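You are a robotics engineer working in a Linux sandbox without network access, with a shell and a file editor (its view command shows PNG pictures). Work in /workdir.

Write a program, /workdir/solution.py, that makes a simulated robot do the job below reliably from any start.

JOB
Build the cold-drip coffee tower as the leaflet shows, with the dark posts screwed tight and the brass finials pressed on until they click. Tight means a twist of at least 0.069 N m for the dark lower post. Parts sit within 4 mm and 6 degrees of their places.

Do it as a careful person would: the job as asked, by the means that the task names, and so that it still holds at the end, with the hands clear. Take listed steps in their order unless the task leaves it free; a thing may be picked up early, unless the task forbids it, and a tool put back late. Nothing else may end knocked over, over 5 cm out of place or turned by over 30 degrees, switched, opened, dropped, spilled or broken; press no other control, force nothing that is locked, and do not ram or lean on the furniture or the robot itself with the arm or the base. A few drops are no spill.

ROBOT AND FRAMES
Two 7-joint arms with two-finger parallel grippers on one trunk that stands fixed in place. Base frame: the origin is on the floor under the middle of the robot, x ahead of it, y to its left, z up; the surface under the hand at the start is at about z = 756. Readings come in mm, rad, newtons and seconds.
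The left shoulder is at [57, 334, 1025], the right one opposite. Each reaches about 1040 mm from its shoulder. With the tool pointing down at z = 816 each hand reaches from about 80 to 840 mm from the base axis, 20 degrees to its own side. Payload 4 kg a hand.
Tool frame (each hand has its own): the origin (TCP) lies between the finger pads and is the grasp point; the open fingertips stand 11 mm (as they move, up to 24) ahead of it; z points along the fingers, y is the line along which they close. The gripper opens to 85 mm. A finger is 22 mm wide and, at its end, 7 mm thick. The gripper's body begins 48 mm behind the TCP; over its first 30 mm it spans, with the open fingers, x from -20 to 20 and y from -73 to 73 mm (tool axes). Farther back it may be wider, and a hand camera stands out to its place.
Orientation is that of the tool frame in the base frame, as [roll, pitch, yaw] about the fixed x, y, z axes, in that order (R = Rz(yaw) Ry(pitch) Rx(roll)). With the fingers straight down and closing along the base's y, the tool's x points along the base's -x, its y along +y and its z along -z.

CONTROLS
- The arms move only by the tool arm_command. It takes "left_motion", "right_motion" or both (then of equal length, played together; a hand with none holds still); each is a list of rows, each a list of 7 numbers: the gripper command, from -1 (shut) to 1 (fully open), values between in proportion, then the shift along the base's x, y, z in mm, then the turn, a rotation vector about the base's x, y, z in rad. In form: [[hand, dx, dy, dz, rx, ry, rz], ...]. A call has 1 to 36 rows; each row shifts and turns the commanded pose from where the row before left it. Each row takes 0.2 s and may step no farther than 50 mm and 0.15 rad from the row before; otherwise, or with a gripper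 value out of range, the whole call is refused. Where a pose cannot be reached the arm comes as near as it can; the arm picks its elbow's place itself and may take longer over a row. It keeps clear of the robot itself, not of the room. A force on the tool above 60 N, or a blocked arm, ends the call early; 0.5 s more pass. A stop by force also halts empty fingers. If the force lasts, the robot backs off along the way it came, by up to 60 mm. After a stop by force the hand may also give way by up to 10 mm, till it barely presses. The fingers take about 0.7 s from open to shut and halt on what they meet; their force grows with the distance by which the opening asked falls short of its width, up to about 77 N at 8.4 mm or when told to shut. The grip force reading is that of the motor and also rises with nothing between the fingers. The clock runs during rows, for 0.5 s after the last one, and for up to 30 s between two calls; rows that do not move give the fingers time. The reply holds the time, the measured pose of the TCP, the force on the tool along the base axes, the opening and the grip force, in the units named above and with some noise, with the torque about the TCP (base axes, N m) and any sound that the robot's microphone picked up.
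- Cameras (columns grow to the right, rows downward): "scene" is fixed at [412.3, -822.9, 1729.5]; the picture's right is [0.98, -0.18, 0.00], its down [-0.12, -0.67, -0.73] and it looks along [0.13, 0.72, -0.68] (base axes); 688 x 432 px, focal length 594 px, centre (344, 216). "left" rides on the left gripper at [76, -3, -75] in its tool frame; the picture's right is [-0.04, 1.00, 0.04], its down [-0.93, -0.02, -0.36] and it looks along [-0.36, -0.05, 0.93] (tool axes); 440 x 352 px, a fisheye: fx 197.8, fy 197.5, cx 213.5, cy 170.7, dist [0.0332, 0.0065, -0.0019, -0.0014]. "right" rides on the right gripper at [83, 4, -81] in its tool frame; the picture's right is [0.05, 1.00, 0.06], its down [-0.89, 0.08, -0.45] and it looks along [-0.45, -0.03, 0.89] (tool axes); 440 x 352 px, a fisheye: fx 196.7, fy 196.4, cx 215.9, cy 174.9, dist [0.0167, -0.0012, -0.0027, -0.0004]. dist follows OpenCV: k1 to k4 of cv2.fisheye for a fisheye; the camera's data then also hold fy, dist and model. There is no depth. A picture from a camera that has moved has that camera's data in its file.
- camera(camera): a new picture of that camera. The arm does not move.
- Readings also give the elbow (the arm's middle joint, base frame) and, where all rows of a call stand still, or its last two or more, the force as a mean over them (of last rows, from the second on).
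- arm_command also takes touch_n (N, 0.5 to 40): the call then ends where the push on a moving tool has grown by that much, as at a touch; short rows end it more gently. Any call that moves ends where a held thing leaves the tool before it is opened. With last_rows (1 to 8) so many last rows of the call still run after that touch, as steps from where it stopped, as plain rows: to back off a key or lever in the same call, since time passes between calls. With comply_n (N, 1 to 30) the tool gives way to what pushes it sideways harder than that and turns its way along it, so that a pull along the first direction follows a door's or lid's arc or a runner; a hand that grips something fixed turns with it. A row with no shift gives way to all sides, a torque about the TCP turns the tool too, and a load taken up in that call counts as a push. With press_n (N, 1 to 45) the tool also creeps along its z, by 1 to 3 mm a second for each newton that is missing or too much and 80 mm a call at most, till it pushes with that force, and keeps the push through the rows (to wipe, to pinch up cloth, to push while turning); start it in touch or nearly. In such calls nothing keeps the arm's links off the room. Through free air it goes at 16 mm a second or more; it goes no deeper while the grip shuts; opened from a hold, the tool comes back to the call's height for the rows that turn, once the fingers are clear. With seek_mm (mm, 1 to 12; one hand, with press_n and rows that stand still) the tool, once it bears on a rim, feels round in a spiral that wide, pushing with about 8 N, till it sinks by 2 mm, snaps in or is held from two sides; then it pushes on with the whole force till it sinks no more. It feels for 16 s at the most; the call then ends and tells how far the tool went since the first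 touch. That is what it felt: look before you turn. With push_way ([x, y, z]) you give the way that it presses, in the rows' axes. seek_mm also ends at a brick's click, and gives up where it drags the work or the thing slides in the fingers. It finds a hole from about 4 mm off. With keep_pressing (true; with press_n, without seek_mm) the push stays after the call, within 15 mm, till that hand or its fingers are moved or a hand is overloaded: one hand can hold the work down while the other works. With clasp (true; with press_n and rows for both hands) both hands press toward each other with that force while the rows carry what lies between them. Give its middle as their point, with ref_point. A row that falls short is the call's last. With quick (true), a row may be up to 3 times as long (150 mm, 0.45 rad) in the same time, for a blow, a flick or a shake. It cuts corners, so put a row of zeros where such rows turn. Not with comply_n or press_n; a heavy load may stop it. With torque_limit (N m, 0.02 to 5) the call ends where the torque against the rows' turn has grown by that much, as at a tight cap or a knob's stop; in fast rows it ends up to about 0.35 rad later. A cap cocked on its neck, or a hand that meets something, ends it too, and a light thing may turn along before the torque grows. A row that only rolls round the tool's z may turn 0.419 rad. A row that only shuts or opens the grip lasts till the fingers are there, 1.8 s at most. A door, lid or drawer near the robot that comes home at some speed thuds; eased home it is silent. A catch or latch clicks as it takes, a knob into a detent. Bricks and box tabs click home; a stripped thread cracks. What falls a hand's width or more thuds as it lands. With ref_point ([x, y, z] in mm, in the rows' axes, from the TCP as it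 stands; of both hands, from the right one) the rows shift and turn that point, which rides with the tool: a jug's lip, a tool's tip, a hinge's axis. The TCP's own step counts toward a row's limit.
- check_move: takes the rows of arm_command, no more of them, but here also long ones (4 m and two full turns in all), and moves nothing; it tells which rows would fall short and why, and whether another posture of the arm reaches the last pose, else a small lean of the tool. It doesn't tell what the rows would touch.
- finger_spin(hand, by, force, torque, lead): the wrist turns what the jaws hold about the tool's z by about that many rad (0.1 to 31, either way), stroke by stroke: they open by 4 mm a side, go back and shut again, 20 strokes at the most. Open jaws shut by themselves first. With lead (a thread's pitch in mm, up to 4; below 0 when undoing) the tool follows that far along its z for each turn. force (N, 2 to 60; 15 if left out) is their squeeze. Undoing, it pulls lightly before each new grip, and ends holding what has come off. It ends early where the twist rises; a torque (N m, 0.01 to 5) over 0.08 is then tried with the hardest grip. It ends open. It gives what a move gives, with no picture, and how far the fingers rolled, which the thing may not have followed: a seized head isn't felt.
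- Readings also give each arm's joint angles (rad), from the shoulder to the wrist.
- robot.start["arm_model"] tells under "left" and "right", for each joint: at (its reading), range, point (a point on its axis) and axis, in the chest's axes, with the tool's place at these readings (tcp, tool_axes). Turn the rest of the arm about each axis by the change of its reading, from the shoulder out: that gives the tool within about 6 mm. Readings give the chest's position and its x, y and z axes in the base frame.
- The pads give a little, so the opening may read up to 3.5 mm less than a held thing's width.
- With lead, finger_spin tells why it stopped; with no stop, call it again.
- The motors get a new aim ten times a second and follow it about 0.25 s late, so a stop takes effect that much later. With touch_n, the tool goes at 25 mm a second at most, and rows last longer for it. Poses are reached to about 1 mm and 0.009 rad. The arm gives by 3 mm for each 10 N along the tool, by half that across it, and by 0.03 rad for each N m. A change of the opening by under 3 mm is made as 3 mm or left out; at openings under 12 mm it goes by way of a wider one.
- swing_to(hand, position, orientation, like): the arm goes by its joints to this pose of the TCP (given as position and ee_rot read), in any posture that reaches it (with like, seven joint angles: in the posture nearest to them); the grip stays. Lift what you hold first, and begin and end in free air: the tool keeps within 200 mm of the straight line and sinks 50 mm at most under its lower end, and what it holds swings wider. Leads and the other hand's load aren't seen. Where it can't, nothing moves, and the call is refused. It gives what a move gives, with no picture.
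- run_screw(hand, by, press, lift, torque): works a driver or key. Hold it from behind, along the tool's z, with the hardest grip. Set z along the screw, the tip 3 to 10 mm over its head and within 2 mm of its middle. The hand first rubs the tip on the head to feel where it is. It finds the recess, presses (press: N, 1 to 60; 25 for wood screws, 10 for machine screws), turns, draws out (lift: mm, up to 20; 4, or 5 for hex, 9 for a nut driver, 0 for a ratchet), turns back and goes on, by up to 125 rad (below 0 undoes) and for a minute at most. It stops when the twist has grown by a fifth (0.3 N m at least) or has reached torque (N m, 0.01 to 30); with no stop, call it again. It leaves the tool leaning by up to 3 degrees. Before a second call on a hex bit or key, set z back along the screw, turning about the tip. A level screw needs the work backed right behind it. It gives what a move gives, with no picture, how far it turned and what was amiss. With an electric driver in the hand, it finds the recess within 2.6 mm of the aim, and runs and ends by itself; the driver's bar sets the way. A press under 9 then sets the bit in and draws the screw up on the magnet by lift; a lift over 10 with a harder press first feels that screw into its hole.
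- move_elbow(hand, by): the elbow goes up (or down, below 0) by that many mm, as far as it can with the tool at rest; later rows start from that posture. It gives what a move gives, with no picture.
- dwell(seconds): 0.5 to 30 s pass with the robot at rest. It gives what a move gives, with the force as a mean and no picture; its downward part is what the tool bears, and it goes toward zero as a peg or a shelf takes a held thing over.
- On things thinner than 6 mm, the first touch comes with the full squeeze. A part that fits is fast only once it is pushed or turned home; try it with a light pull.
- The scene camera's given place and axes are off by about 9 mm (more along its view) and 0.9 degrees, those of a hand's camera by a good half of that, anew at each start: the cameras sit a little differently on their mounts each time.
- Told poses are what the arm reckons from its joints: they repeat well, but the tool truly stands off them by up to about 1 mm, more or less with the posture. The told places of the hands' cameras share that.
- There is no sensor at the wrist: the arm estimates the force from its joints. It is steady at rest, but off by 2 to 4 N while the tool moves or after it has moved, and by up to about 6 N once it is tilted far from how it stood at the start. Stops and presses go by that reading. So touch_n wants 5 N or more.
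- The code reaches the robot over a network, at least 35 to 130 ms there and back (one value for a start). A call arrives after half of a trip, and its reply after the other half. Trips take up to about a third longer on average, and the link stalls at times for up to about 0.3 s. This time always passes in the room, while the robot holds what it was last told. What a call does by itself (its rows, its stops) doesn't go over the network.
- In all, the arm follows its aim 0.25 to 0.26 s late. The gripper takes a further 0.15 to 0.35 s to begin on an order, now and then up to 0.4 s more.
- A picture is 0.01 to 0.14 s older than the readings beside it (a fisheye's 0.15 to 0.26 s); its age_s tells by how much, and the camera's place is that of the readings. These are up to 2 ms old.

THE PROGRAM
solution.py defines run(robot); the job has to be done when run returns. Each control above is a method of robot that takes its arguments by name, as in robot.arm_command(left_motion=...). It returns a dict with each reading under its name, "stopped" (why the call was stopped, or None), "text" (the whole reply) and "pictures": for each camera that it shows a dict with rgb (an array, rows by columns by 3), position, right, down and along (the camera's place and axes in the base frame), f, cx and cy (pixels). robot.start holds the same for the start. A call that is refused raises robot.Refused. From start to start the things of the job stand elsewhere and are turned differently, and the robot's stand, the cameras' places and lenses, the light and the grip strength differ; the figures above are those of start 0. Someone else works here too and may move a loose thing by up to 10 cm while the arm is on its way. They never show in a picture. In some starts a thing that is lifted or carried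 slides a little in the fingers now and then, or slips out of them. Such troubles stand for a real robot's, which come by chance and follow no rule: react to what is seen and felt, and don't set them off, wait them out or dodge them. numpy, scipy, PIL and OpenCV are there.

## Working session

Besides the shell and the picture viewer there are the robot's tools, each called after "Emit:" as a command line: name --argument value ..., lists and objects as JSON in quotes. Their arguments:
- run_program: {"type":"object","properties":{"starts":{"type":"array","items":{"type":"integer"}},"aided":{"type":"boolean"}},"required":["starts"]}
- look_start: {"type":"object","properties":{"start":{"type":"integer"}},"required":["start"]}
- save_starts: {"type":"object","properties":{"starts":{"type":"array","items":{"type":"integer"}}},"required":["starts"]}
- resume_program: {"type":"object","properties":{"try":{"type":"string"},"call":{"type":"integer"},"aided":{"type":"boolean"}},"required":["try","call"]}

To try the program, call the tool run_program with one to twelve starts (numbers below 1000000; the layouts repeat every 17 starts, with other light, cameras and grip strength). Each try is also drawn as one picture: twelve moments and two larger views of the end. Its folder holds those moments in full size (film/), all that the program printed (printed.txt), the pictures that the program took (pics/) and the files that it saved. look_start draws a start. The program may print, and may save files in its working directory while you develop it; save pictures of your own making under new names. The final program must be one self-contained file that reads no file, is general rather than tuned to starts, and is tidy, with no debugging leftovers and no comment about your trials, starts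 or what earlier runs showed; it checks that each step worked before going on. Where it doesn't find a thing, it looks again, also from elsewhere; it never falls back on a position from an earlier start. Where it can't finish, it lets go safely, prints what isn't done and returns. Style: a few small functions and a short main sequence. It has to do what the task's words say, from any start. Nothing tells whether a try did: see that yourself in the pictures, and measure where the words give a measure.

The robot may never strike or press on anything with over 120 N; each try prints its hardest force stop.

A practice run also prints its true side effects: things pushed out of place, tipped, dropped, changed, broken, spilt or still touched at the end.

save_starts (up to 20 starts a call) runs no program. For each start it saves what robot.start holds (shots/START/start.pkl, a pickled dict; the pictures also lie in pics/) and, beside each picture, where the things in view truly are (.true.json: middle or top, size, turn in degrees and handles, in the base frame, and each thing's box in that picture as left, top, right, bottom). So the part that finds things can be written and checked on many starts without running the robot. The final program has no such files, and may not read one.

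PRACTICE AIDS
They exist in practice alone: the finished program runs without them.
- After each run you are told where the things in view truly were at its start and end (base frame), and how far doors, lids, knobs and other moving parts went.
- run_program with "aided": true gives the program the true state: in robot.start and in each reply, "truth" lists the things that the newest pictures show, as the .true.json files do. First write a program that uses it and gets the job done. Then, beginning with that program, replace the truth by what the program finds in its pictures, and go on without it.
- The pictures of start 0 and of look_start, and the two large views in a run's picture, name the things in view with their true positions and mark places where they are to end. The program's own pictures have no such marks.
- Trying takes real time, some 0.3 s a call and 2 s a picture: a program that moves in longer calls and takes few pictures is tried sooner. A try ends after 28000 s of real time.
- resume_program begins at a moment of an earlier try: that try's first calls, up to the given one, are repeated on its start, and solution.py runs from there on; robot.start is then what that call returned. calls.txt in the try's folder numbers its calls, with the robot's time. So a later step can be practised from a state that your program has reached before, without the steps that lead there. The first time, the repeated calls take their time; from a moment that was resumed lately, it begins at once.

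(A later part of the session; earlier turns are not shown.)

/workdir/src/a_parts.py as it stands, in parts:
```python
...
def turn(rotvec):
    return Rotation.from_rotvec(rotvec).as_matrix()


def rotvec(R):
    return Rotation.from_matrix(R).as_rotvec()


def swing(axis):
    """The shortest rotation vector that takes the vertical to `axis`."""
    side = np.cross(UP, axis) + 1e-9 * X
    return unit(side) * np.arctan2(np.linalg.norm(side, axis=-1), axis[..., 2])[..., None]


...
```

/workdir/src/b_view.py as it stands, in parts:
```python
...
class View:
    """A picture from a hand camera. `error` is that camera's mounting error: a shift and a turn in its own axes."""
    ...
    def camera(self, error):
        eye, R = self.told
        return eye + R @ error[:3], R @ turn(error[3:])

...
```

View /workdir/start0/pics/000_scene.png

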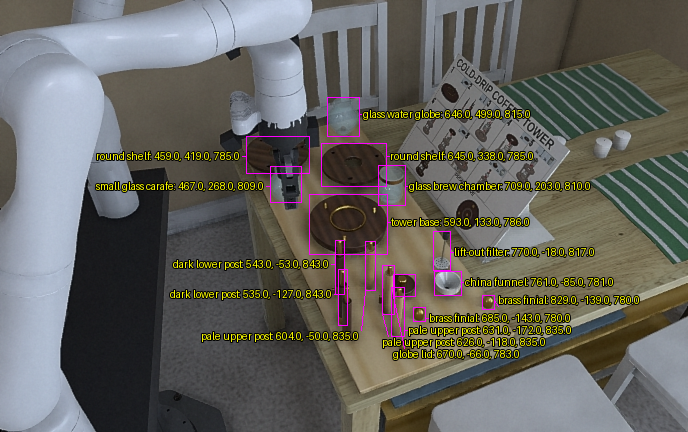

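```bash
cd /workdir; python -c "
import pickle
s=pickle.load(open('shots/4/start.pkl','rb'))
print(s.keys())
print(s['arm_model'])
import json,glob
for t in json.load(open(glob.glob('shots/4/pics/*scene.true.json')[0])): print(t)
" | cut -c1-1500; ls shots/4 shots/4/pics
```

```text
dict_keys(['stopped', 'text', 'time', 'left_position', 'left_ee_rot', 'left_force', 'left_torque', 'left_width', 'left_gripper_force', 'left_joint angles', 'left_elbow', 'right_position', 'right_ee_rot', 'right_force', 'right_torque', 'right_width', 'right_gripper_force', 'right_joint angles', 'right_elbow', 'chest position', 'chest axes', 'pictures', 'arm_model'])
{'left': {'at': [-0.6552, 0.53686, -1.29486, 1.49051, 0.51644, 1.49819, 2.50333], 'range': [[-3.05433, 3.05433], [-2.19911, 2.19911], [-3.05433, 3.05433], [0.03491, 2.53073], [-3.05433, 3.05433], [-2.04204, 2.04204], [-3.05433, 3.05433]], 'point': [[60.0, 330.0, -128.4], [56.7, 334.3, 0.0], [138.2, 404.9, 180.8], [220.4, 465.9, 364.7], [384.4, 337.6, 353.2], [469.3, 274.7, 345.8], [469.6, 274.3, 178.4]], 'axis': [[0.0, 0.0, -1.0], [-0.6094, 0.7929, 0.0], [0.4056, 0.3117, 0.8593], [0.4895, 0.7198, -0.4921], [0.802, -0.5932, -0.07], [0.5947, 0.8039, 0.0005], [0.0024, -0.0011, -1.0]], 'slides': [False, False, False, False, False, False, False], 'tcp': [469.9, 274.2, 36.3], 'tool_axes': [[-1.0, -0.0013, -0.0024], [-0.0013, 1.0, -0.0011], [0.0024, -0.0011, -1.0]]}, 'right': {'at': [0.01204, 0.32219, -0.63181, 1.4118, 0.18884, 1.46782, 2.50193], 'range': [[-3.05433, 3.05433], [-2.19911, 2.19911], [-3.05433, 3.05433], [0.03491, 2.53073], [-3.05433, 3.05433], [-2.04204, 2.04204], [-3.05433, 3.05433]], 'point': [[60.0, -330.0, -128.4], [60.1, -335.4, 0.0], [126.8, -341.0, 199.6], [189.7, -335.0, 400.3], [352.6, -206.4, 380.2], [437.1, -143.5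, 369.4], [437.1, -143.2, 201.9]], 'axis': [[0.0, 0.0, 1.0], [-0.012, 0.9999, 0.0], [-0.3167, -0.0038, -0.9485], [-0.5698, 0.8002, 0.187], [-0.7989, -0.5928, 0.1022], [-0.5959, 0.8031, 0.0002], [-0.0004, -0.0006, 1.0]], 'slides': [False, False, False, False, False, False, False], 'tcp': [437.2, -143.1, 59.9], 'tool_axes': [[-1.0, 0.0014, -0.0004], 
time_s
things
shots/4:
pics
start.pkl

shots/4/pics:
000_left.json
000_left.png
000_left.true.json
000_right.json
000_right.png
000_right.true.json
000_scene.json
000_scene.png
000_scene.true.json
```

```bash
cd /workdir; python -c "
import pickle,numpy as np
for i in range(17):
    s=pickle.load(open(f'shots/{i}/start.pkl','rb'))
    print(i,*[str(np.round(s[k+'_position']).astype(int))+str(np.round(s[k+'_joint angles'],1)) for k in ('left','right')])
print([k for k in s['pictures']['left']])
"
```

```text
0 [ 465  281 1052][-0.7  0.5 -1.2  1.5  0.5  1.4  2.6] [ 454  -71 1085][ 0.4  0.4 -0.3  1.2  0.1  1.5  2.5]
1 [ 419  346 1075][ 2.  -0.7  1.3  1.7  0.7  1.6  2.4] [ 456  -63 1018][ 0.4  0.4 -0.3  1.4  0.1  1.3  2.4]
2 [ 456   61 1114][ 0.5  0.4 -0.2  1.1  0.1  1.6  2.5] [ 508 -366 1030][ 0.6  0.5  1.2  1.5 -0.5  1.4 -2.6]
3 [ 459  291 1082][-0.2  0.2 -0.4  1.5  0.1  1.4  3. ] [ 528 -128 1003][ 0.   0.6 -0.6  1.3  0.3  1.4  2.5]
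4 [ 470  274 1061][-0.7  0.5 -1.3  1.5  0.5  1.5  2.5] [ 437 -143 1084][ 0.   0.3 -0.6  1.4  0.2  1.5  2.5]
5 [ 421  182 1112][-0.4  0.4 -1.1  1.4  0.3  1.6  2.4] [ 493 -227 1043][-0.4  0.5 -1.1  1.4  0.5  1.4  2.5]
6 [ 491  234 1035][-0.4  0.5 -1.1  1.5  0.5  1.4  2.5] [ 533 -107 1018][ 0.2  0.6 -0.5  1.2  0.3  1.4  2.5]
7 [ 411  207 1102][ 0.1  0.2 -0.2  1.5  0.   1.5  2.8] [ 521 -156 1033][-0.   0.5 -0.7  1.3  0.3  1.4  2.5]
8 [ 453   77 1035][ 0.4  0.4 -0.3  1.4  0.1  1.4  2.5] [ 497 -382 1039][ 0.6  0.5  1.2  1.5 -0.5  1.4 -2.5]
9 [ 435  148 1089][ 0.   0.3 -0.6  1.4  0.2  1.5  2.5] [ 402 -224 1118][-0.3  0.2 -0.8  1.5  0.1  1.5  2.7]
10 [ 542   39 1095][ 0.4  0.7 -0.2  0.8  0.2  1.7  2.5] [ 521 -349 1019][ 0.6  0.6  1.2  1.5 -0.5  1.4 -2.6]
11 [ 376    0 1030][ 0.7  0.4 -0.2  1.4  0.1  1.3  2.3] [ 474 -587 1032][-0.2  0.5  0.5  1.3 -0.2  1.4 -2.4]
12 [ 419  190 1090][-0.1  0.2 -0.6  1.5  0.1  1.4  2.7] [ 441 -131 1116][ 0.2  0.3 -0.4  1.3  0.1  1.6  2.6]
13 [ 526  137 1033][ 0.1  0.6 -0.6  1.2  0.3  1.4  2.5] [ 420 -187 1075][-0.3  0.3 -1.   1.5  0.3  1.4  2.5]
14 [ 505  200 1046][-0.3  0.5 -0.9  1.4  0.4  1.4  2.5] [ 413 -202 1101][-0.2  0.2 -0.7  1.5  0.1  1.5  2.6]
15 [ 455  298 1050][ 2.3 -0.8  1.4  1.6  0.8  1.7  2.2] [ 481 -552 1033][-0.1  0.5  0.7  1.4 -0.3  1.4 -2.4]
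16 [ 543    7 1071][ 0.5  0.7 -0.3  0.8  0.2  1.7  2.5] [ 456 -442 1081][ 0.5  0.4  1.2  1.5 -0.3  1.5 -2.5]
['position', 'right', 'down', 'along', 'f', 'cx', 'cy', 'fy', 'dist', 'model', 'age_s', 'rgb']
```

```bash
cd /workdir; df -h . | tail -1; ls runs/009_start4 runs/009_start4/pics | head -30; cat runs/009_start4/pics/$(ls runs/009_start4/pics | grep json | sed -n 8p) | head -c 600; echo; head -12 runs/009_start4/calls.txt | cut -c1-200
cat > src/d_arm.py <<'EOF'


# ---------------------------------------------------------------- the arms

SHOULDER, UPPER_ARM, FOREARM, HAND = np.array([60, 330, 1025]), 420.8, 314.4, 309
DOWN = np.diag([-1.0, 1, -1])


class Setback(Exception):
    """A step did not go as planned."""


def attitude(yaw, tilt):
    """The tool pointing down, turned about the vertical and tilted about the line along which it closes."""
    return turn(np.multiply.outer(yaw, UP)) @ DOWN @ turn(np.multiply.outer(tilt, Y))


class Arm:
    """One arm. A pose is a pair: the TCP's position and the tool's rotation matrix; a path is a pair of arrays."""

    def __init__(self, robot, side):
        self.robot, self.side = robot, side
        self.mirror = np.array([1, 1 if side == "left" else -1, 1])
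        self.rest = np.array([340, 540, 1180]) * self.mirror, attitude(np.pi, 0)
        self.camera_error, self.grip, self.aim = np.zeros(6), 85, None
        self.load = None  # the part that is held, in the tool frame
        self.read(robot.start)
        self.lens = (robot.start["pictures"][side]["position"] - self.position) @ self.R

    def read(self, reply):
        """Takes the readings, and keeps the reckoned aim within the arm's accuracy of them."""
        self.position, self.force = (np.array(reply[f"{self.side}_{key}"]) for key in ("position", "force"))
        self.R = Rotation.from_euler("xyz", reply[f"{self.side}_ee_rot"]).as_matrix()
        self.width, self.angles = reply[f"{self.side}_width"], np.array(reply[f"{self.side}_joint angles"])
        position, R = (self.position, self.R) if self.aim is None or reply["stopped"] else self.aim
        self.aim = (self.position + 0.8 * (position - self.position).clip(-0.5, 0.5),
                    turn(0.8 * rotvec(R @ self.R.T).clip(-0.0045, 0.0045)) @ self.R)
        return reply

    def call(self, control, **arguments):
        return self.read(getattr(self.robot, control)(hand=self.side, **arguments))

    def follow(self, path, **options):
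        """Plays a path up to its end or to a stop; gives the last reply."""
        for first in range(0, len(path[0]), 36):
            rows = []
            for position, R in zip(path[0][first:first + 36], path[1][first:first + 36]):
                rows.append([self.grip / 42.5 - 1, *(position - self.aim[0]), *rotvec(R @ self.aim[1].T)])
                self.aim = position, R
            reply = self.read(self.robot.arm_command(**{f"{self.side}_motion": np.array(rows).tolist()}, **options))
            if reply["stopped"]:
                break
        return reply

    def move(self, position, R=None, step=30, **options):
        return self.follow(self.path(self.aim, (position, self.aim[1] if R is None else R), step), **options)

    def stay(self, rows, **options):
        return self.follow(([self.aim[0]] * rows, [self.aim[1]] * rows), **options)

    def set_grip(self, width):
        self.grip = np.clip(width, 0, 85)
        self.stay(1)

    def look(self):
        self.read(self.robot.dwell(seconds=0.5))
        picture = self.robot.camera(camera=self.side)["pictures"][self.side]
        return View(picture, (self.position, self.R), self.width, self.camera_error)

    def swing_to(self, position, R):
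        """Goes to a pose by the joints, into the posture with the elbow up."""
        self.call("swing_to", position=position.tolist(), orientation=Rotation.from_matrix(R).as_euler("xyz").tolist(),
                  like=self.joints(position, R).tolist())

    def joints(self, position, R):
        """The joint angles for a pose, with the elbow straight up."""
        x, y, z = np.moveaxis((position - HAND * R[..., 2]) * self.mirror - SHOULDER, -1, 0)
        cos = (x * x + y * y + z * z - UPPER_ARM ** 2 - FOREARM ** 2) / (2 * UPPER_ARM * FOREARM)
        pan, elbow = np.arctan2(y, x), np.arccos(np.clip(cos, -1, 1))
        lean = np.arctan2(np.hypot(x, y), z) - np.arctan2(FOREARM * np.sin(elbow), UPPER_ARM + FOREARM * np.cos(elbow))
        W = (turn(np.multiply.outer(-lean - elbow, Y)) @ turn(np.multiply.outer(-pan, UP))
             @ (R * np.outer(self.mirror, self.mirror)))
        return np.stack([-pan, lean, 0 * pan, elbow, np.arctan2(W[..., 1, 2], W[..., 0, 2]),
                         np.arccos(W[..., 2, 2].clip(-1, 1)), np.arctan2(-W[..., 2, 1], W[..., 2, 0])], -1)

    def slack(self, position, R):
        """By how much the tightest joint stays within its comfortable range; below zero if it does not."""
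        angles = self.joints(position, R)
        return np.minimum(angles - [-1.3, -0.4, -1, 0.35, -2, 0.25, -2.6], [1.25, 1.6, 1, 2.4, 2, 1.95, 2.6] - angles).min(-1)

    def path(self, start, end, step=30):
        """The straight path between two poses, on which the wrist rolls the way that its range allows."""
        ends = []
        for position, R in (start, end):
            lean, angles = swing(-R[:, 2]), self.joints(position, R)
            yaw = rotvec(turn(-lean) @ R @ DOWN)[2]
            windings = np.round((self.mirror[1] * (np.pi - angles[0] - angles[6]) - yaw) / (2 * np.pi))
            ends.append(np.r_[position, lean, UP * (yaw + 2 * np.pi * windings)])
        shift, lean, yaw = np.linalg.norm((ends[1] - ends[0]).reshape(3, 3), axis=1)
        steps = np.linspace(*ends, 2 + int(max(shift / step, (lean + yaw) / 0.145)))[1:]
        return steps[:, :3], turn(steps[:, 3:6]) @ turn(steps[:, 6:]) @ DOWN
EOF
cat > dev/sur.py <<'EOF'


def run(robot):
    import pickle
    arms = [Arm(robot, s) for s in ('left', 'right')]; pics = []
    def snap(arm, tag):
        v = arm.look(); pics.append(dict(picture=v.picture, tool=v.tool, opening=v.opening, side=arm.side, tag=tag))
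    for arm in arms:
        arm.move(np.r_[arm.position[:2] * [1, 0.5] + [-40, 165 * arm.mirror[1]], 1150])
        arm.swing_to(*arm.rest)
        print(arm.side, (arm.position - arm.rest[0]).round(), (arm.angles - arm.joints(*arm.rest)).round(1))
    b = [t for t in robot.start['truth'] if 'base' in t['name']][0]
    B = Rotation.from_euler('z', b['yaw'] + 90, degrees=True).as_matrix(); O = np.array([*b['centre'][:2], b['foot_top_z'][0]])
    for arm in arms:
        out = []
        poses = [(np.array(p) * arm.mirror, yaw, t) for *p, yaw, t in [(540, 220, 1000, 260, -30), (520, 160, 1000, 180, -20), (620, 120, 1000, 170, 35), (560, 140, 1000, 90, 25), (560, 40, 1000, 90, -30), (500, 100, 1000, 20, -35)]]
        poses += [(O + B @ (np.array(p) * arm.mirror), yaw, t) for *p, yaw, t in [(-20, 270, 230, 50, -10), (20, 200, 230, 110, -10), (80, 250, 230, 180, 25), (20, 300, 240, 260, 0)]]
        for p, yaw, t in poses:
            R = attitude(np.radians(yaw * arm.mirror[1]), np.radians(t))
            sl = arm.slack(*arm.path(arm.aim, (p, R))).min()
            if sl < -0.1: out.append(f'skip{sl:.1f}'); continue
            arm.move(p, R, step=45); snap(arm, 'sur')
            out.append(f'{sl:.1f}/{np.linalg.norm(arm.position - p):.0f}/{arm.angles[2]:.1f}')
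        arm.move(*arm.rest, step=45)
        print(*out, arm.angles[2])
    pickle.dump(dict(pics=pics, truth=robot.start['truth']), open('pics.pkl', 'wb'))
EOF
cat src/*.py dev/sur.py > solution.py
cd dev; python - <<'EOF'
from common import *
class Rb: pass
r=Rb(); r.start=pickle.load(open('../shots/7/start.pkl','rb'))
for side in ('left','right'):
    a=Arm(r,side); print(a.angles,a.joints(a.position,a.R), a.joints(*a.rest), a.slack(*a.rest))
    for *p,yaw,t in [(540, 220, 1000, 260, -30), (520, 160, 1000, 180, -20), (620, 120, 1000, 170, 35), (560, 140, 1000, 90, 25), (560, 40, 1000, 90, -30), (500, 100, 1000, 20, -35)]:
        R = attitude(np.radians(yaw * a.mirror[1]), np.radians(t)); print(a.joints(np.array(p)*a.mirror,R), a.slack(np.array(p)*a.mirror,R).round(2))
EOF
```

```text
/dev/vda        252G  1.7G   80G   3% /
runs/009_start4:
calls.txt
film
film.png
pics
pics.pkl
printed.txt
solution.py

runs/009_start4/pics:
000_left.json
000_left.png
000_right.json
000_right.png
000_scene.json
000_scene.png
005_left.json
005_left.png
008_left.json
008_left.png
012_left.json
012_left.png
016_left.json
016_left.png
019_left.json
019_left.png
023_left.json
023_left.png
026_left.json
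026_left.png
{"position": [655.4, 235.6, 1078.5], "right": [-0.0796, -0.9957, 0.0479], "down": [-0.9088, 0.0921, 0.4069], "along": [-0.4095, -0.0112, -0.9123], "f": 195.8, "cx": 213.0, "cy": 176.4, "fy": 195.6, "dist": [0.051, 0.0092, -0.0045, -0.0016], "model": "fisheye", "age_s": 0.189}
1 2.9 s arm_command
2 4.2 s arm_command
3 5.2 s dwell
4 5.3 s camera
5 6.9 s arm_command
6 8.0 s dwell
7 8.1 s camera
8 11.1 s arm_command
9 12.2 s dwell
10 12.2 s camera
11 15.2 s arm_command
12 16.3 s dwell
[ 0.13  0.15 -0.24  1.52  0.04  1.48  2.77] [ 0.34  0.14 -0.    1.53  0.    1.47  2.8 ] [-0.64  0.09  0.    1.33  0.    1.71  0.64] 0.23559355401715654
[-0.08  0.54  0.    1.41 -0.52  1.36 -1.16] 0.59
[ 0.29  0.73 -0.    1.   -0.1   1.75 -0.29] 0.2
[ 0.44  0.38 -0.    1.73  0.34  0.46 -0.53] 0.21
[ 0.12  0.52 -0.    1.41 -0.47  1.2   1.62] 0.75
[ 0.73  1.   -0.    0.51  0.42  1.96  0.94] -0.01
[ 0.82  0.33 -0.    1.82  0.75  0.88  1.52] 0.43
[-0.03  0.54 -0.68  1.29  0.33  1.42  2.52] [ 0.36  0.45 -0.    1.31 -0.    1.37  2.78] [-0.64  0.09  0.    1.33  0.    1.71  0.64] 0.23559355401715654
[-0.08  0.54  0.    1.41 -0.52  1.36 -1.16] 0.59
[ 0.29  0.73 -0.    1.   -0.1   1.75 -0.29] 0.2
[ 0.44  0.38 -0.    1.73  0.34  0.46 -0.53] 0.21
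[ 0.12  0.52 -0.    1.41 -0.47  1.2   1.62] 0.75
[ 0.73  1.   -0.    0.51  0.42  1.96  0.94] -0.01
[ 0.82  0.33 -0.    1.82  0.75  0.88  1.52] 0.43
```

```bash
cd /workdir; sed -i 's/(560, 40, 1000, 90, -30)/(520, 80, 1000, 90, -30)/' dev/sur.py; cat src/*.py dev/sur.py > solution.py
```

```text
(no output)
```

Emit:
run_program --starts '[5,8,9,10,11,12,13,14,15,16]' --aided true

```text
start 5: the program ran to its end; ended at 100 s after 66 calls; force stops 0; side effects: none; picture: runs/010_start5/film.png
truly, at the start (base frame, mm): tower base middle [487.0, 72.0, 778.0], turned -93.0 degrees; pale upper post middle [440.0, -114.0, 827.0], turned 40.0 degrees; pale upper post middle [444.0, -168.0, 827.0], turned 170.0 degrees; pale upper post middle [456.0, -200.0, 827.0], turned 121.0 degrees; round shelf middle [591.0, 255.0, 777.0], turned -93.0 degrees; round shelf middle [421.0, 375.0, 777.0], turned -146.0 degrees; small glass carafe middle [401.0, 235.0, 801.0], turned -93.0 degrees; china funnel middle [672.0, -215.0, 767.0], turned -116.0 degrees; glass brew chamber middle [575.0, -85.0, 803.0], turned 78.0 degrees; lift-out filter middle [442.0, -294.0, 809.0], turned 88.0 degrees; glass water globe middle [636.0, 409.0, 808.0], turned -93.0 degrees; globe lid middle [578.0, -308.0, 775.0], turned 91.0 degrees; dark lower post middle [366.0, -113.0, 836.0], turned 171.0 degrees; brass finial middle [314.0, -159.0, 761.0], turned 109.0 degrees; dark lower post middle [350.0, -155.0, 836.0], turned 114.0 degrees; brass finial middle [608.0, -133.0, 773.0], turned -152.0 degrees
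truly, at the end (base frame, mm): tower base middle [487.0, 72.0, 778.0], turned -93.0 degrees; pale upper post middle [440.0, -114.0, 827.0], turned 40.0 degrees; pale upper post middle [444.0, -168.0, 827.0], turned 170.0 degrees; pale upper post middle [456.0, -200.0, 827.0], turned 121.0 degrees; round shelf middle [591.0, 255.0, 777.0], turned -93.0 degrees; round shelf middle [421.0, 375.0, 777.0], turned -146.0 degrees; small glass carafe middle [401.0, 235.0, 801.0], turned -93.0 degrees; china funnel middle [672.0, -215.0, 767.0], turned -116.0 degrees; glass brew chamber middle [575.0, -85.0, 803.0], turned 78.0 degrees; lift-out filter middle [442.0, -294.0, 809.0], turned 88.0 degrees; glass water globe middle [636.0, 409.0, 808.0], turned -93.0 degrees; globe lid middle [578.0, -308.0, 775.0], turned 91.0 degrees; dark lower post middle [366.0, -113.0, 836.0], turned 171.0 degrees; brass finial middle [314.0, -159.0, 761.0], turned 109.0 degrees; dark lower post middle [350.0, -155.0, 836.0], turned 114.0 degrees; brass finial middle [608.0, -133.0, 773.0], turned -152.0 degrees
left [-0.  0.  0.] [-0.  0. -0. -0. -0.  0.  0.]
right [ 0.  0. -0.] [-0.  0.  0. -0.  0.  0.  0.]
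0.2/1/-0.0 0.2/1/-0.2 0.2/1/-0.1 0.2/1/-0.9 0.2/0/-0.5 0.3/1/-0.8 0.5/0/-0.8 0.6/0/-0.5 0.4/1/-0.2 0.4/1/0.0 -0.335
0.2/2/-0.0 0.2/2/-0.2 0.2/1/-0.1 0.2/1/-0.9 0.2/1/-0.5 0.3/1/-0.8 0.5/1/-0.8 0.5/0/-0.5 0.4/1/-0.2 0.5/0/-0.0 -0.904

start 8: the program ran to its end; ended at 106 s after 63 calls; force stops 0; side effects: none; picture: runs/010_start8/film.png
truly, at the start (base frame, mm): tower base middle [622.0, -114.0, 789.0], turned -95.0 degrees; pale upper post middle [586.0, -270.0, 836.0], turned -95.0 degrees; pale upper post middle [569.0, -323.0, 836.0], turned 79.0 degrees; pale upper post middle [561.0, -361.0, 836.0], turned 53.0 degrees; round shelf middle [725.0, 55.0, 788.0], turned -95.0 degrees; round shelf middle [586.0, 193.0, 788.0], turned -162.0 degrees; small glass carafe middle [546.0, 42.0, 811.0], turned -95.0 degrees; china funnel middle [663.0, -344.0, 785.0], turned 37.0 degrees; glass brew chamber middle [822.0, -202.0, 802.0], turned -85.0 degrees; lift-out filter middle [621.0, -466.0, 818.0], turned 93.0 degrees; glass water globe middle [772.0, 199.0, 817.0], turned -95.0 degrees; globe lid middle [701.0, -438.0, 787.0], turned -77.0 degrees; dark lower post middle [511.0, -264.0, 843.0], turned -95.0 degrees; brass finial middle [614.0, -304.0, 784.0], turned 157.0 degrees; dark lower post middle [501.0, -310.0, 843.0], turned -38.0 degrees; brass finial middle [723.0, -312.0, 784.0], turned -112.0 degrees
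truly, at the end (base frame, mm): tower base middle [622.0, -114.0, 789.0], turned -95.0 degrees; pale upper post middle [586.0, -270.0, 836.0], turned -95.0 degrees; pale upper post middle [569.0, -323.0, 836.0], turned 79.0 degrees; pale upper post middle [561.0, -361.0, 836.0], turned 53.0 degrees; round shelf middle [725.0, 55.0, 788.0], turned -95.0 degrees; round shelf middle [586.0, 193.0, 788.0], turned -162.0 degrees; small glass carafe middle [546.0, 42.0, 811.0], turned -95.0 degrees; china funnel middle [663.0, -344.0, 785.0], turned 37.0 degrees; glass brew chamber middle [822.0, -202.0, 802.0], turned -85.0 degrees; lift-out filter middle [621.0, -466.0, 818.0], turned 93.0 degrees; glass water globe middle [772.0, 199.0, 817.0], turned -95.0 degrees; globe lid middle [701.0, -438.0, 787.0], turned -77.0 degrees; dark lower post middle [511.0, -264.0, 843.0], turned -95.0 degrees; brass finial middle [614.0, -304.0, 784.0], turned 157.0 degrees; dark lower post middle [501.0, -310.0, 843.0], turned -38.0 degrees; brass finial middle [723.0, -312.0, 784.0], turned -112.0 degrees
left [ 0.  0. -0.] [ 0.  0.  0. -0. -0.  0.  0.]
right [-0.  0.  0.] [ 0. -0.  0. -0. -0.  0.  0.]
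0.3/2/-0.0 0.2/1/-0.2 0.2/1/-0.1 0.2/1/-0.9 0.2/1/-0.5 0.3/1/-0.8 0.5/1/-0.7 skip-0.3 0.6/1/-0.3 0.3/0/-0.0 -0.681
0.2/1/-0.0 0.2/2/-0.2 0.2/1/-0.1 0.2/2/-0.9 0.2/1/-0.5 0.3/1/-0.8 0.4/1/-0.7 0.4/1/-0.4 0.5/2/-0.3 0.5/1/0.1 -0.344

start 9: the program ran to its end; ended at 103 s after 66 calls; force stops 0; side effects: none; picture: runs/010_start9/film.png
truly, at the start (base frame, mm): tower base middle [615.0, 54.0, 786.0], turned -85.0 degrees; pale upper post middle [605.0, -133.0, 834.0], turned -92.0 degrees; pale upper post middle [621.0, -183.0, 834.0], turned -77.0 degrees; pale upper post middle [590.0, -239.0, 834.0], turned 175.0 degrees; round shelf middle [689.0, 243.0, 785.0], turned -85.0 degrees; round shelf middle [526.0, 349.0, 785.0], turned -127.0 degrees; small glass carafe middle [511.0, 198.0, 808.0], turned -85.0 degrees; china funnel middle [805.0, -147.0, 781.0], turned 120.0 degrees; glass brew chamber middle [838.0, -65.0, 801.0], turned 86.0 degrees; lift-out filter middle [661.0, -155.0, 816.0], turned -7.0 degrees; glass water globe middle [711.0, 397.0, 814.0], turned -85.0 degrees; globe lid middle [743.0, -279.0, 783.0], turned 36.0 degrees; dark lower post middle [531.0, -131.0, 842.0], turned -90.0 degrees; brass finial middle [713.0, -219.0, 781.0], turned -94.0 degrees; dark lower post middle [520.0, -185.0, 842.0], turned 86.0 degrees; brass finial middle [726.0, -113.0, 781.0], turned 61.0 degrees
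truly, at the end (base frame, mm): tower base middle [615.0, 54.0, 786.0], turned -85.0 degrees; pale upper post middle [605.0, -133.0, 834.0], turned -92.0 degrees; pale upper post middle [621.0, -183.0, 834.0], turned -77.0 degrees; pale upper post middle [590.0, -239.0, 834.0], turned 175.0 degrees; round shelf middle [689.0, 243.0, 785.0], turned -85.0 degrees; round shelf middle [526.0, 349.0, 785.0], turned -127.0 degrees; small glass carafe middle [511.0, 198.0, 808.0], turned -85.0 degrees; china funnel middle [805.0, -147.0, 781.0], turned 120.0 degrees; glass brew chamber middle [838.0, -65.0, 801.0], turned 86.0 degrees; lift-out filter middle [661.0, -155.0, 816.0], turned -7.0 degrees; glass water globe middle [711.0, 397.0, 814.0], turned -85.0 degrees; globe lid middle [743.0, -279.0, 783.0], turned 36.0 degrees; dark lower post middle [531.0, -131.0, 842.0], turned -90.0 degrees; brass finial middle [713.0, -219.0, 781.0], turned -94.0 degrees; dark lower post middle [520.0, -185.0, 842.0], turned 86.0 degrees; brass finial middle [726.0, -113.0, 781.0], turned 61.0 degrees
left [-0.  1. -0.] [ 0.1 -0.   0.1 -0.  -0.   0.   0. ]
right [-0. -0.  0.] [-0.  0. -0. -0.  0.  0. -0.]
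0.3/1/-0.0 0.2/1/-0.2 0.2/1/-0.1 0.2/0/-0.9 0.2/1/-0.5 0.3/2/-0.8 0.5/1/-0.8 0.4/1/-0.5 0.5/1/-0.3 0.5/1/0.1 -0.471
0.2/1/-0.1 0.2/2/-0.3 0.2/1/-0.1 0.2/1/-0.9 0.2/1/-0.5 0.3/1/-0.8 0.5/1/-0.7 0.2/1/-0.5 0.2/1/-0.3 0.4/1/-0.0 -0.754

start 10: the program ran to its end; ended at 105 s after 66 calls; force stops 0; side effects: none; picture: runs/010_start10/film.png
truly, at the start (base frame, mm): tower base middle [547.0, -76.0, 792.0], turned -91.0 degrees; pale upper post middle [521.0, -238.0, 839.0], turned -91.0 degrees; pale upper post middle [507.0, -299.0, 839.0], turned -31.0 degrees; pale upper post middle [534.0, -340.0, 839.0], turned 29.0 degrees; round shelf middle [640.0, 103.0, 791.0], turned -91.0 degrees; round shelf middle [497.0, 201.0, 791.0], turned -114.0 degrees; small glass carafe middle [459.0, 77.0, 814.0], turned -91.0 degrees; china funnel middle [668.0, -400.0, 787.0], turned -143.0 degrees; glass brew chamber middle [703.0, -178.0, 815.0], turned 177.0 degrees; lift-out filter middle [714.0, -305.0, 821.0], turned -131.0 degrees; glass water globe middle [677.0, 252.0, 820.0], turned -91.0 degrees; globe lid middle [627.0, -325.0, 789.0], turned 56.0 degrees; dark lower post middle [445.0, -236.0, 847.0], turned -91.0 degrees; brass finial middle [560.0, -397.0, 786.0], turned -170.0 degrees; dark lower post middle [421.0, -287.0, 847.0], turned 101.0 degrees; brass finial middle [427.0, -468.0, 775.0], turned -94.0 degrees
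truly, at the end (base frame, mm): tower base middle [547.0, -76.0, 792.0], turned -91.0 degrees; pale upper post middle [521.0, -238.0, 839.0], turned -91.0 degrees; pale upper post middle [507.0, -299.0, 839.0], turned -31.0 degrees; pale upper post middle [534.0, -340.0, 839.0], turned 29.0 degrees; round shelf middle [640.0, 103.0, 791.0], turned -91.0 degrees; round shelf middle [497.0, 201.0, 791.0], turned -114.0 degrees; small glass carafe middle [459.0, 77.0, 814.0], turned -91.0 degrees; china funnel middle [668.0, -400.0, 787.0], turned -143.0 degrees; glass brew chamber middle [703.0, -178.0, 815.0], turned 177.0 degrees; lift-out filter middle [714.0, -305.0, 821.0], turned -131.0 degrees; glass water globe middle [677.0, 252.0, 820.0], turned -91.0 degrees; globe lid middle [627.0, -325.0, 789.0], turned 56.0 degrees; dark lower post middle [445.0, -236.0, 847.0], turned -91.0 degrees; brass finial middle [560.0, -397.0, 786.0], turned -170.0 degrees; dark lower post middle [421.0, -287.0, 847.0], turned 101.0 degrees; brass finial middle [427.0, -468.0, 775.0], turned -94.0 degrees
left [-0. -0.  0.] [ 0.1 -0.   0.1 -0.  -0.   0.   0. ]
right [ 0.  0. -0.] [ 0.1  0.   0.1  0.  -0.   0.   0. ]
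0.3/1/-0.0 0.2/1/-0.2 0.2/1/-0.1 0.2/0/-0.9 0.2/1/-0.5 0.3/1/-0.8 0.5/0/-0.8 0.4/0/-0.5 0.4/1/-0.2 0.6/1/0.0 -0.935
0.3/1/-0.0 0.2/1/-0.2 0.2/1/-0.1 0.2/1/-0.9 0.2/0/-0.5 0.3/1/-0.8 0.5/1/-0.8 0.5/1/-0.5 0.4/0/-0.2 0.5/0/0.1 -0.367

start 11: the program ran to its end; ended at 108 s after 66 calls; force stops 0; side effects: none; picture: runs/010_start11/film.png
truly, at the start (base frame, mm): tower base middle [528.0, -163.0, 788.0], turned -102.0 degrees; pale upper post middle [471.0, -316.0, 835.0], turned -102.0 degrees; pale upper post middle [461.0, -348.0, 835.0], turned 178.0 degrees; pale upper post middle [468.0, -418.0, 835.0], turned 124.0 degrees; round shelf middle [655.0, -6.0, 787.0], turned -102.0 degrees; round shelf middle [550.0, 141.0, 787.0], turned -120.0 degrees; small glass carafe middle [472.0, 5.0, 810.0], turned -102.0 degrees; china funnel middle [583.0, -457.0, 783.0], turned -100.0 degrees; glass brew chamber middle [657.0, -268.0, 811.0], turned 98.0 degrees; lift-out filter middle [665.0, -463.0, 806.0], turned 19.0 degrees; glass water globe middle [721.0, 134.0, 816.0], turned -102.0 degrees; globe lid middle [570.0, -536.0, 785.0], turned 51.0 degrees; dark lower post middle [396.0, -300.0, 843.0], turned -102.0 degrees; brass finial middle [534.0, -354.0, 783.0], turned 149.0 degrees; dark lower post middle [395.0, -358.0, 843.0], turned -40.0 degrees; brass finial middle [305.0, -513.0, 771.0], turned 110.0 degrees
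truly, at the end (base frame, mm): tower base middle [528.0, -163.0, 788.0], turned -102.0 degrees; pale upper post middle [471.0, -316.0, 835.0], turned -102.0 degrees; pale upper post middle [461.0, -348.0, 835.0], turned 178.0 degrees; pale upper post middle [468.0, -418.0, 835.0], turned 124.0 degrees; round shelf middle [655.0, -6.0, 787.0], turned -102.0 degrees; round shelf middle [550.0, 141.0, 787.0], turned -120.0 degrees; small glass carafe middle [472.0, 5.0, 810.0], turned -102.0 degrees; china funnel middle [583.0, -457.0, 783.0], turned -100.0 degrees; glass brew chamber middle [657.0, -268.0, 811.0], turned 98.0 degrees; lift-out filter middle [665.0, -463.0, 806.0], turned 19.0 degrees; glass water globe middle [721.0, 134.0, 816.0], turned -102.0 degrees; globe lid middle [570.0, -536.0, 785.0], turned 51.0 degrees; dark lower post middle [396.0, -300.0, 843.0], turned -102.0 degrees; brass finial middle [534.0, -354.0, 783.0], turned 149.0 degrees; dark lower post middle [395.0, -358.0, 843.0], turned -40.0 degrees; brass finial middle [305.0, -513.0, 771.0], turned 110.0 degrees
left [ 0. -0. -0.] [ 0.1 -0.   0.1  0.  -0.   0.   0. ]
right [ 0. -0.  0.] [ 0.  0.  0. -0. -0.  0.  0.]
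0.3/2/-0.0 0.2/1/-0.2 0.2/1/-0.1 0.2/1/-0.9 0.2/1/-0.5 0.3/2/-0.8 0.5/1/-0.7 0.1/1/-0.5 0.2/0/-0.2 0.5/0/-0.0 -0.867
0.2/1/-0.0 0.2/1/-0.2 0.2/1/-0.1 0.2/1/-0.9 0.2/1/-0.5 0.3/1/-0.8 0.3/0/-0.7 0.4/1/-0.5 0.4/1/-0.3 0.4/1/0.0 -0.012

start 12: the program ran to its end; ended at 103 s after 66 calls; force stops 0; side effects: none; picture: runs/010_start12/film.png
truly, at the start (base frame, mm): tower base middle [625.0, 98.0, 793.0], turned -88.0 degrees; pale upper post middle [579.0, -71.0, 843.0], turned -118.0 degrees; pale upper post middle [617.0, -122.0, 843.0], turned -129.0 degrees; pale upper post middle [599.0, -198.0, 843.0], turned 137.0 degrees; round shelf middle [712.0, 291.0, 792.0], turned -88.0 degrees; round shelf middle [559.0, 397.0, 792.0], turned -117.0 degrees; small glass carafe middle [524.0, 254.0, 816.0], turned -88.0 degrees; china funnel middle [765.0, -128.0, 788.0], turned -120.0 degrees; glass brew chamber middle [771.0, 69.0, 818.0], turned -95.0 degrees; lift-out filter middle [855.0, -182.0, 812.0], turned -34.0 degrees; glass water globe middle [743.0, 451.0, 823.0], turned -88.0 degrees; globe lid middle [690.0, -141.0, 790.0], turned 158.0 degrees; dark lower post middle [539.0, -80.0, 851.0], turned 21.0 degrees; brass finial middle [667.0, -265.0, 788.0], turned 168.0 degrees; dark lower post middle [536.0, -145.0, 851.0], turned 145.0 degrees; brass finial middle [553.0, -280.0, 788.0], turned 156.0 degrees
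truly, at the end (base frame, mm): tower base middle [625.0, 98.0, 793.0], turned -88.0 degrees; pale upper post middle [579.0, -71.0, 843.0], turned -118.0 degrees; pale upper post middle [617.0, -122.0, 843.0], turned -129.0 degrees; pale upper post middle [599.0, -198.0, 843.0], turned 137.0 degrees; round shelf middle [712.0, 291.0, 792.0], turned -88.0 degrees; round shelf middle [559.0, 397.0, 792.0], turned -117.0 degrees; small glass carafe middle [524.0, 254.0, 816.0], turned -88.0 degrees; china funnel middle [765.0, -128.0, 788.0], turned -120.0 degrees; glass brew chamber middle [771.0, 69.0, 818.0], turned -95.0 degrees; lift-out filter middle [855.0, -182.0, 812.0], turned -34.0 degrees; glass water globe middle [743.0, 451.0, 823.0], turned -88.0 degrees; globe lid middle [690.0, -141.0, 790.0], turned 158.0 degrees; dark lower post middle [539.0, -80.0, 851.0], turned 21.0 degrees; brass finial middle [667.0, -265.0, 788.0], turned 168.0 degrees; dark lower post middle [536.0, -145.0, 851.0], turned 145.0 degrees; brass finial middle [553.0, -280.0, 788.0], turned 156.0 degrees
left [-0.  0.  0.] [ 0.1 -0.   0.1 -0.  -0.   0.   0. ]
right [ 0. -0. -0.] [ 0. -0.  0.  0. -0. -0.  0.]
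0.3/1/-0.0 0.2/1/-0.2 0.2/1/-0.1 0.2/1/-0.9 0.2/1/-0.5 0.3/1/-0.8 0.4/1/-0.7 0.4/1/-0.4 0.4/1/-0.3 0.5/1/0.1 -0.326
0.2/1/-0.1 0.2/2/-0.2 0.2/1/-0.1 0.2/1/-0.9 0.2/0/-0.5 0.3/1/-0.8 0.5/1/-0.7 -0.1/0/-0.4 0.0/1/-0.3 0.4/1/-0.1 -1.131

start 13: the program ran to its end; ended at 103 s after 66 calls; force stops 0; side effects: none; picture: runs/010_start13/film.png
truly, at the start (base frame, mm): tower base middle [486.0, 35.0, 791.0], turned -101.0 degrees; pale upper post middle [431.0, -121.0, 839.0], turned -101.0 degrees; pale upper post middle [422.0, -153.0, 839.0], turned 88.0 degrees; pale upper post middle [417.0, -220.0, 839.0], turned -5.0 degrees; round shelf middle [611.0, 198.0, 790.0], turned -101.0 degrees; round shelf middle [502.0, 334.0, 790.0], turned 103.0 degrees; small glass carafe middle [426.0, 204.0, 813.0], turned -101.0 degrees; china funnel middle [642.0, -269.0, 775.0], turned -169.0 degrees; glass brew chamber middle [575.0, -109.0, 814.0], turned 78.0 degrees; lift-out filter middle [456.0, -166.0, 821.0], turned -46.0 degrees; glass water globe middle [675.0, 340.0, 819.0], turned -101.0 degrees; globe lid middle [348.0, -297.0, 788.0], turned -2.0 degrees; dark lower post middle [359.0, -129.0, 847.0], turned -105.0 degrees; brass finial middle [450.0, -273.0, 786.0], turned 19.0 degrees; dark lower post middle [350.0, -178.0, 847.0], turned 84.0 degrees; brass finial middle [288.0, -172.0, 774.0], turned 35.0 degrees
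truly, at the end (base frame, mm): tower base middle [486.0, 35.0, 791.0], turned -101.0 degrees; pale upper post middle [431.0, -121.0, 839.0], turned -101.0 degrees; pale upper post middle [422.0, -153.0, 839.0], turned 88.0 degrees; pale upper post middle [417.0, -220.0, 839.0], turned -5.0 degrees; round shelf middle [611.0, 198.0, 790.0], turned -101.0 degrees; round shelf middle [502.0, 334.0, 790.0], turned 103.0 degrees; small glass carafe middle [426.0, 204.0, 813.0], turned -101.0 degrees; china funnel middle [642.0, -269.0, 775.0], turned -169.0 degrees; glass brew chamber middle [575.0, -109.0, 814.0], turned 78.0 degrees; lift-out filter middle [456.0, -166.0, 821.0], turned -46.0 degrees; glass water globe middle [675.0, 340.0, 819.0], turned -101.0 degrees; globe lid middle [348.0, -297.0, 788.0], turned -2.0 degrees; dark lower post middle [359.0, -129.0, 847.0], turned -105.0 degrees; brass finial middle [450.0, -273.0, 786.0], turned 19.0 degrees; dark lower post middle [350.0, -178.0, 847.0], turned 84.0 degrees; brass finial middle [288.0, -172.0, 774.0], turned 35.0 degrees
left [ 0.  0. -0.] [ 0.1  0.   0.1 -0.  -0.   0.   0. ]
right [0. 0. 0.] [-0.1  0.  -0.1 -0.   0.   0.  -0. ]
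0.3/1/-0.0 0.2/1/-0.2 0.2/1/-0.1 0.2/1/-0.9 0.2/0/-0.5 0.3/0/-0.8 0.5/1/-0.8 0.5/1/-0.5 0.4/1/-0.2 0.5/1/0.0 -0.492
0.2/1/-0.0 0.2/1/-0.2 0.2/1/-0.1 0.2/1/-0.9 0.2/1/-0.5 0.3/1/-0.8 0.5/1/-0.8 0.6/1/-0.6 0.4/1/-0.3 0.4/1/-0.1 -0.787

start 14: the program ran to its end; ended at 102 s after 66 calls; force stops 0; side effects: none; picture: runs/010_start14/film.png
truly, at the start (base frame, mm): tower base middle [520.0, 45.0, 778.0], turned -89.0 degrees; pale upper post middle [487.0, -131.0, 828.0], turned -116.0 degrees; pale upper post middle [483.0, -204.0, 828.0], turned -1.0 degrees; pale upper post middle [507.0, -270.0, 828.0], turned -136.0 degrees; round shelf middle [611.0, 237.0, 777.0], turned -89.0 degrees; round shelf middle [458.0, 367.0, 777.0], turned -67.0 degrees; small glass carafe middle [422.0, 203.0, 801.0], turned -89.0 degrees; china funnel middle [731.0, -228.0, 767.0], turned 166.0 degrees; glass brew chamber middle [684.0, 20.0, 803.0], turned -166.0 degrees; lift-out filter middle [392.0, -256.0, 809.0], turned 32.0 degrees; glass water globe middle [644.0, 396.0, 808.0], turned -89.0 degrees; globe lid middle [644.0, -297.0, 775.0], turned 75.0 degrees; dark lower post middle [409.0, -122.0, 836.0], turned -26.0 degrees; brass finial middle [452.0, -319.0, 773.0], turned -148.0 degrees; dark lower post middle [395.0, -198.0, 836.0], turned 128.0 degrees; brass finial middle [507.0, -312.0, 773.0], turned 112.0 degrees
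truly, at the end (base frame, mm): tower base middle [520.0, 45.0, 778.0], turned -89.0 degrees; pale upper post middle [487.0, -131.0, 828.0], turned -116.0 degrees; pale upper post middle [483.0, -204.0, 828.0], turned -1.0 degrees; pale upper post middle [507.0, -270.0, 828.0], turned -136.0 degrees; round shelf middle [611.0, 237.0, 777.0], turned -89.0 degrees; round shelf middle [458.0, 367.0, 777.0], turned -67.0 degrees; small glass carafe middle [422.0, 203.0, 801.0], turned -89.0 degrees; china funnel middle [731.0, -228.0, 767.0], turned 166.0 degrees; glass brew chamber middle [684.0, 20.0, 803.0], turned -166.0 degrees; lift-out filter middle [392.0, -256.0, 809.0], turned 32.0 degrees; glass water globe middle [644.0, 396.0, 808.0], turned -89.0 degrees; globe lid middle [644.0, -297.0, 775.0], turned 75.0 degrees; dark lower post middle [409.0, -122.0, 836.0], turned -26.0 degrees; brass finial middle [452.0, -319.0, 773.0], turned -148.0 degrees; dark lower post middle [395.0, -198.0, 836.0], turned 128.0 degrees; brass finial middle [507.0, -312.0, 773.0], turned 112.0 degrees
left [-0. -0. -0.] [-0.1  0.  -0.1 -0.   0.   0.  -0. ]
right [ 0. -0.  0.] [-0.1  0.  -0.1 -0.   0.   0.  -0. ]
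0.2/1/-0.0 0.2/2/-0.2 0.2/1/-0.1 0.2/0/-0.9 0.2/1/-0.5 0.3/1/-0.8 0.5/1/-0.8 0.6/0/-0.5 0.4/1/-0.2 0.4/1/0.1 -0.347
0.3/2/-0.0 0.2/1/-0.2 0.2/0/-0.1 0.2/0/-0.9 0.2/1/-0.5 0.3/1/-0.8 0.5/0/-0.8 0.5/1/-0.5 0.4/1/-0.2 0.5/2/0.1 -0.738

start 15: the program ran to its end; ended at 107 s after 66 calls; force stops 0; side effects: none; picture: runs/010_start15/film.png
truly, at the start (base frame, mm): tower base middle [479.0, 195.0, 788.0], turned -82.0 degrees; pale upper post middle [478.0, 32.0, 835.0], turned -82.0 degrees; pale upper post middle [460.0, -26.0, 835.0], turned -32.0 degrees; pale upper post middle [499.0, -91.0, 835.0], turned 127.0 degrees; round shelf middle [542.0, 387.0, 787.0], turned -82.0 degrees; round shelf middle [363.0, 484.0, 787.0], turned 147.0 degrees; small glass carafe middle [368.0, 333.0, 809.0], turned -82.0 degrees; china funnel middle [646.0, -145.0, 783.0], turned -48.0 degrees; glass brew chamber middle [558.0, 86.0, 811.0], turned -75.0 degrees; lift-out filter middle [532.0, -12.0, 817.0], turned -173.0 degrees; glass water globe middle [556.0, 540.0, 816.0], turned -82.0 degrees; globe lid middle [501.0, -143.0, 785.0], turned 58.0 degrees; dark lower post middle [403.0, 22.0, 843.0], turned -82.0 degrees; brass finial middle [417.0, -188.0, 782.0], turned 179.0 degrees; dark lower post middle [401.0, -22.0, 843.0], turned 50.0 degrees; brass finial middle [398.0, -135.0, 782.0], turned 138.0 degrees
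truly, at the end (base frame, mm): tower base middle [479.0, 195.0, 788.0], turned -82.0 degrees; pale upper post middle [478.0, 32.0, 835.0], turned -82.0 degrees; pale upper post middle [460.0, -26.0, 835.0], turned -32.0 degrees; pale upper post middle [499.0, -91.0, 835.0], turned 127.0 degrees; round shelf middle [542.0, 387.0, 787.0], turned -82.0 degrees; round shelf middle [363.0, 484.0, 787.0], turned 147.0 degrees; small glass carafe middle [368.0, 333.0, 809.0], turned -82.0 degrees; china funnel middle [646.0, -145.0, 783.0], turned -48.0 degrees; glass brew chamber middle [558.0, 86.0, 811.0], turned -75.0 degrees; lift-out filter middle [532.0, -12.0, 817.0], turned -173.0 degrees; glass water globe middle [556.0, 540.0, 816.0], turned -82.0 degrees; globe lid middle [501.0, -143.0, 785.0], turned 58.0 degrees; dark lower post middle [403.0, 22.0, 843.0], turned -82.0 degrees; brass finial middle [417.0, -188.0, 782.0], turned 179.0 degrees; dark lower post middle [401.0, -22.0, 843.0], turned 50.0 degrees; brass finial middle [398.0, -135.0, 782.0], turned 138.0 degrees
left [-0.  1.  0.] [ 0.   0.   0.1 -0.  -0.   0.   0. ]
right [0. 0. 0.] [ 0.   0.   0.1 -0.  -0.   0.   0. ]
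0.3/1/-0.0 0.2/2/-0.2 0.2/1/-0.1 0.2/1/-0.9 0.2/0/-0.5 0.3/0/-0.8 0.1/1/-0.7 0.3/1/-0.5 0.4/1/-0.3 0.5/1/0.0 -0.038
0.2/2/-0.0 0.2/1/-0.2 0.2/1/-0.1 0.2/1/-0.9 0.2/1/-0.5 0.3/1/-0.8 0.5/1/-0.8 0.3/1/-0.5 0.3/0/-0.2 0.6/1/0.0 -0.71

start 16: the program ran to its end; ended at 108 s after 66 calls; force stops 0; side effects: none; picture: runs/010_start16/film.png
truly, at the start (base frame, mm): tower base middle [549.0, -137.0, 784.0], turned -101.0 degrees; pale upper post middle [494.0, -291.0, 831.0], turned -101.0 degrees; pale upper post middle [471.0, -336.0, 831.0], turned -100.0 degrees; pale upper post middle [485.0, -409.0, 831.0], turned 169.0 degrees; round shelf middle [672.0, 23.0, 783.0], turned -101.0 degrees; round shelf middle [553.0, 175.0, 783.0], turned 72.0 degrees; small glass carafe middle [489.0, 30.0, 806.0], turned -101.0 degrees; china funnel middle [578.0, -504.0, 779.0], turned -137.0 degrees; glass brew chamber middle [672.0, -237.0, 807.0], turned -125.0 degrees; lift-out filter middle [560.0, -339.0, 813.0], turned -175.0 degrees; glass water globe middle [735.0, 164.0, 812.0], turned -101.0 degrees; globe lid middle [628.0, -422.0, 781.0], turned 10.0 degrees; dark lower post middle [420.0, -276.0, 839.0], turned -101.0 degrees; brass finial middle [514.0, -508.0, 779.0], turned 32.0 degrees; dark lower post middle [405.0, -356.0, 839.0], turned -52.0 degrees; brass finial middle [339.0, -328.0, 765.0], turned 83.0 degrees
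truly, at the end (base frame, mm): tower base middle [549.0, -137.0, 784.0], turned -101.0 degrees; pale upper post middle [494.0, -291.0, 831.0], turned -101.0 degrees; pale upper post middle [471.0, -336.0, 831.0], turned -100.0 degrees; pale upper post middle [485.0, -409.0, 831.0], turned 169.0 degrees; round shelf middle [672.0, 23.0, 783.0], turned -101.0 degrees; round shelf middle [553.0, 175.0, 783.0], turned 72.0 degrees; small glass carafe middle [489.0, 30.0, 806.0], turned -101.0 degrees; china funnel middle [578.0, -504.0, 779.0], turned -137.0 degrees; glass brew chamber middle [672.0, -237.0, 807.0], turned -125.0 degrees; lift-out filter middle [560.0, -339.0, 813.0], turned -175.0 degrees; glass water globe middle [735.0, 164.0, 812.0], turned -101.0 degrees; globe lid middle [628.0, -422.0, 781.0], turned 10.0 degrees; dark lower post middle [420.0, -276.0, 839.0], turned -101.0 degrees; brass finial middle [514.0, -508.0, 779.0], turned 32.0 degrees; dark lower post middle [405.0, -356.0, 839.0], turned -52.0 degrees; brass finial middle [339.0, -328.0, 765.0], turned 83.0 degrees
left [-0.  0.  0.] [ 0.1 -0.   0.1 -0.  -0.   0.   0. ]
right [ 0.  0. -0.] [ 0.  0.  0. -0. -0.  0.  0.]
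0.3/1/-0.0 0.2/1/-0.2 0.2/1/-0.1 0.2/1/-0.9 0.2/1/-0.5 0.3/1/-0.8 0.5/1/-0.7 0.2/1/-0.5 0.2/1/-0.3 0.5/1/-0.0 -0.803
0.3/1/-0.0 0.2/1/-0.2 0.2/1/-0.1 0.2/1/-0.9 0.2/0/-0.5 0.3/1/-0.8 0.3/1/-0.8 0.5/1/-0.5 0.4/0/-0.3 0.4/0/0.0 0.01
```

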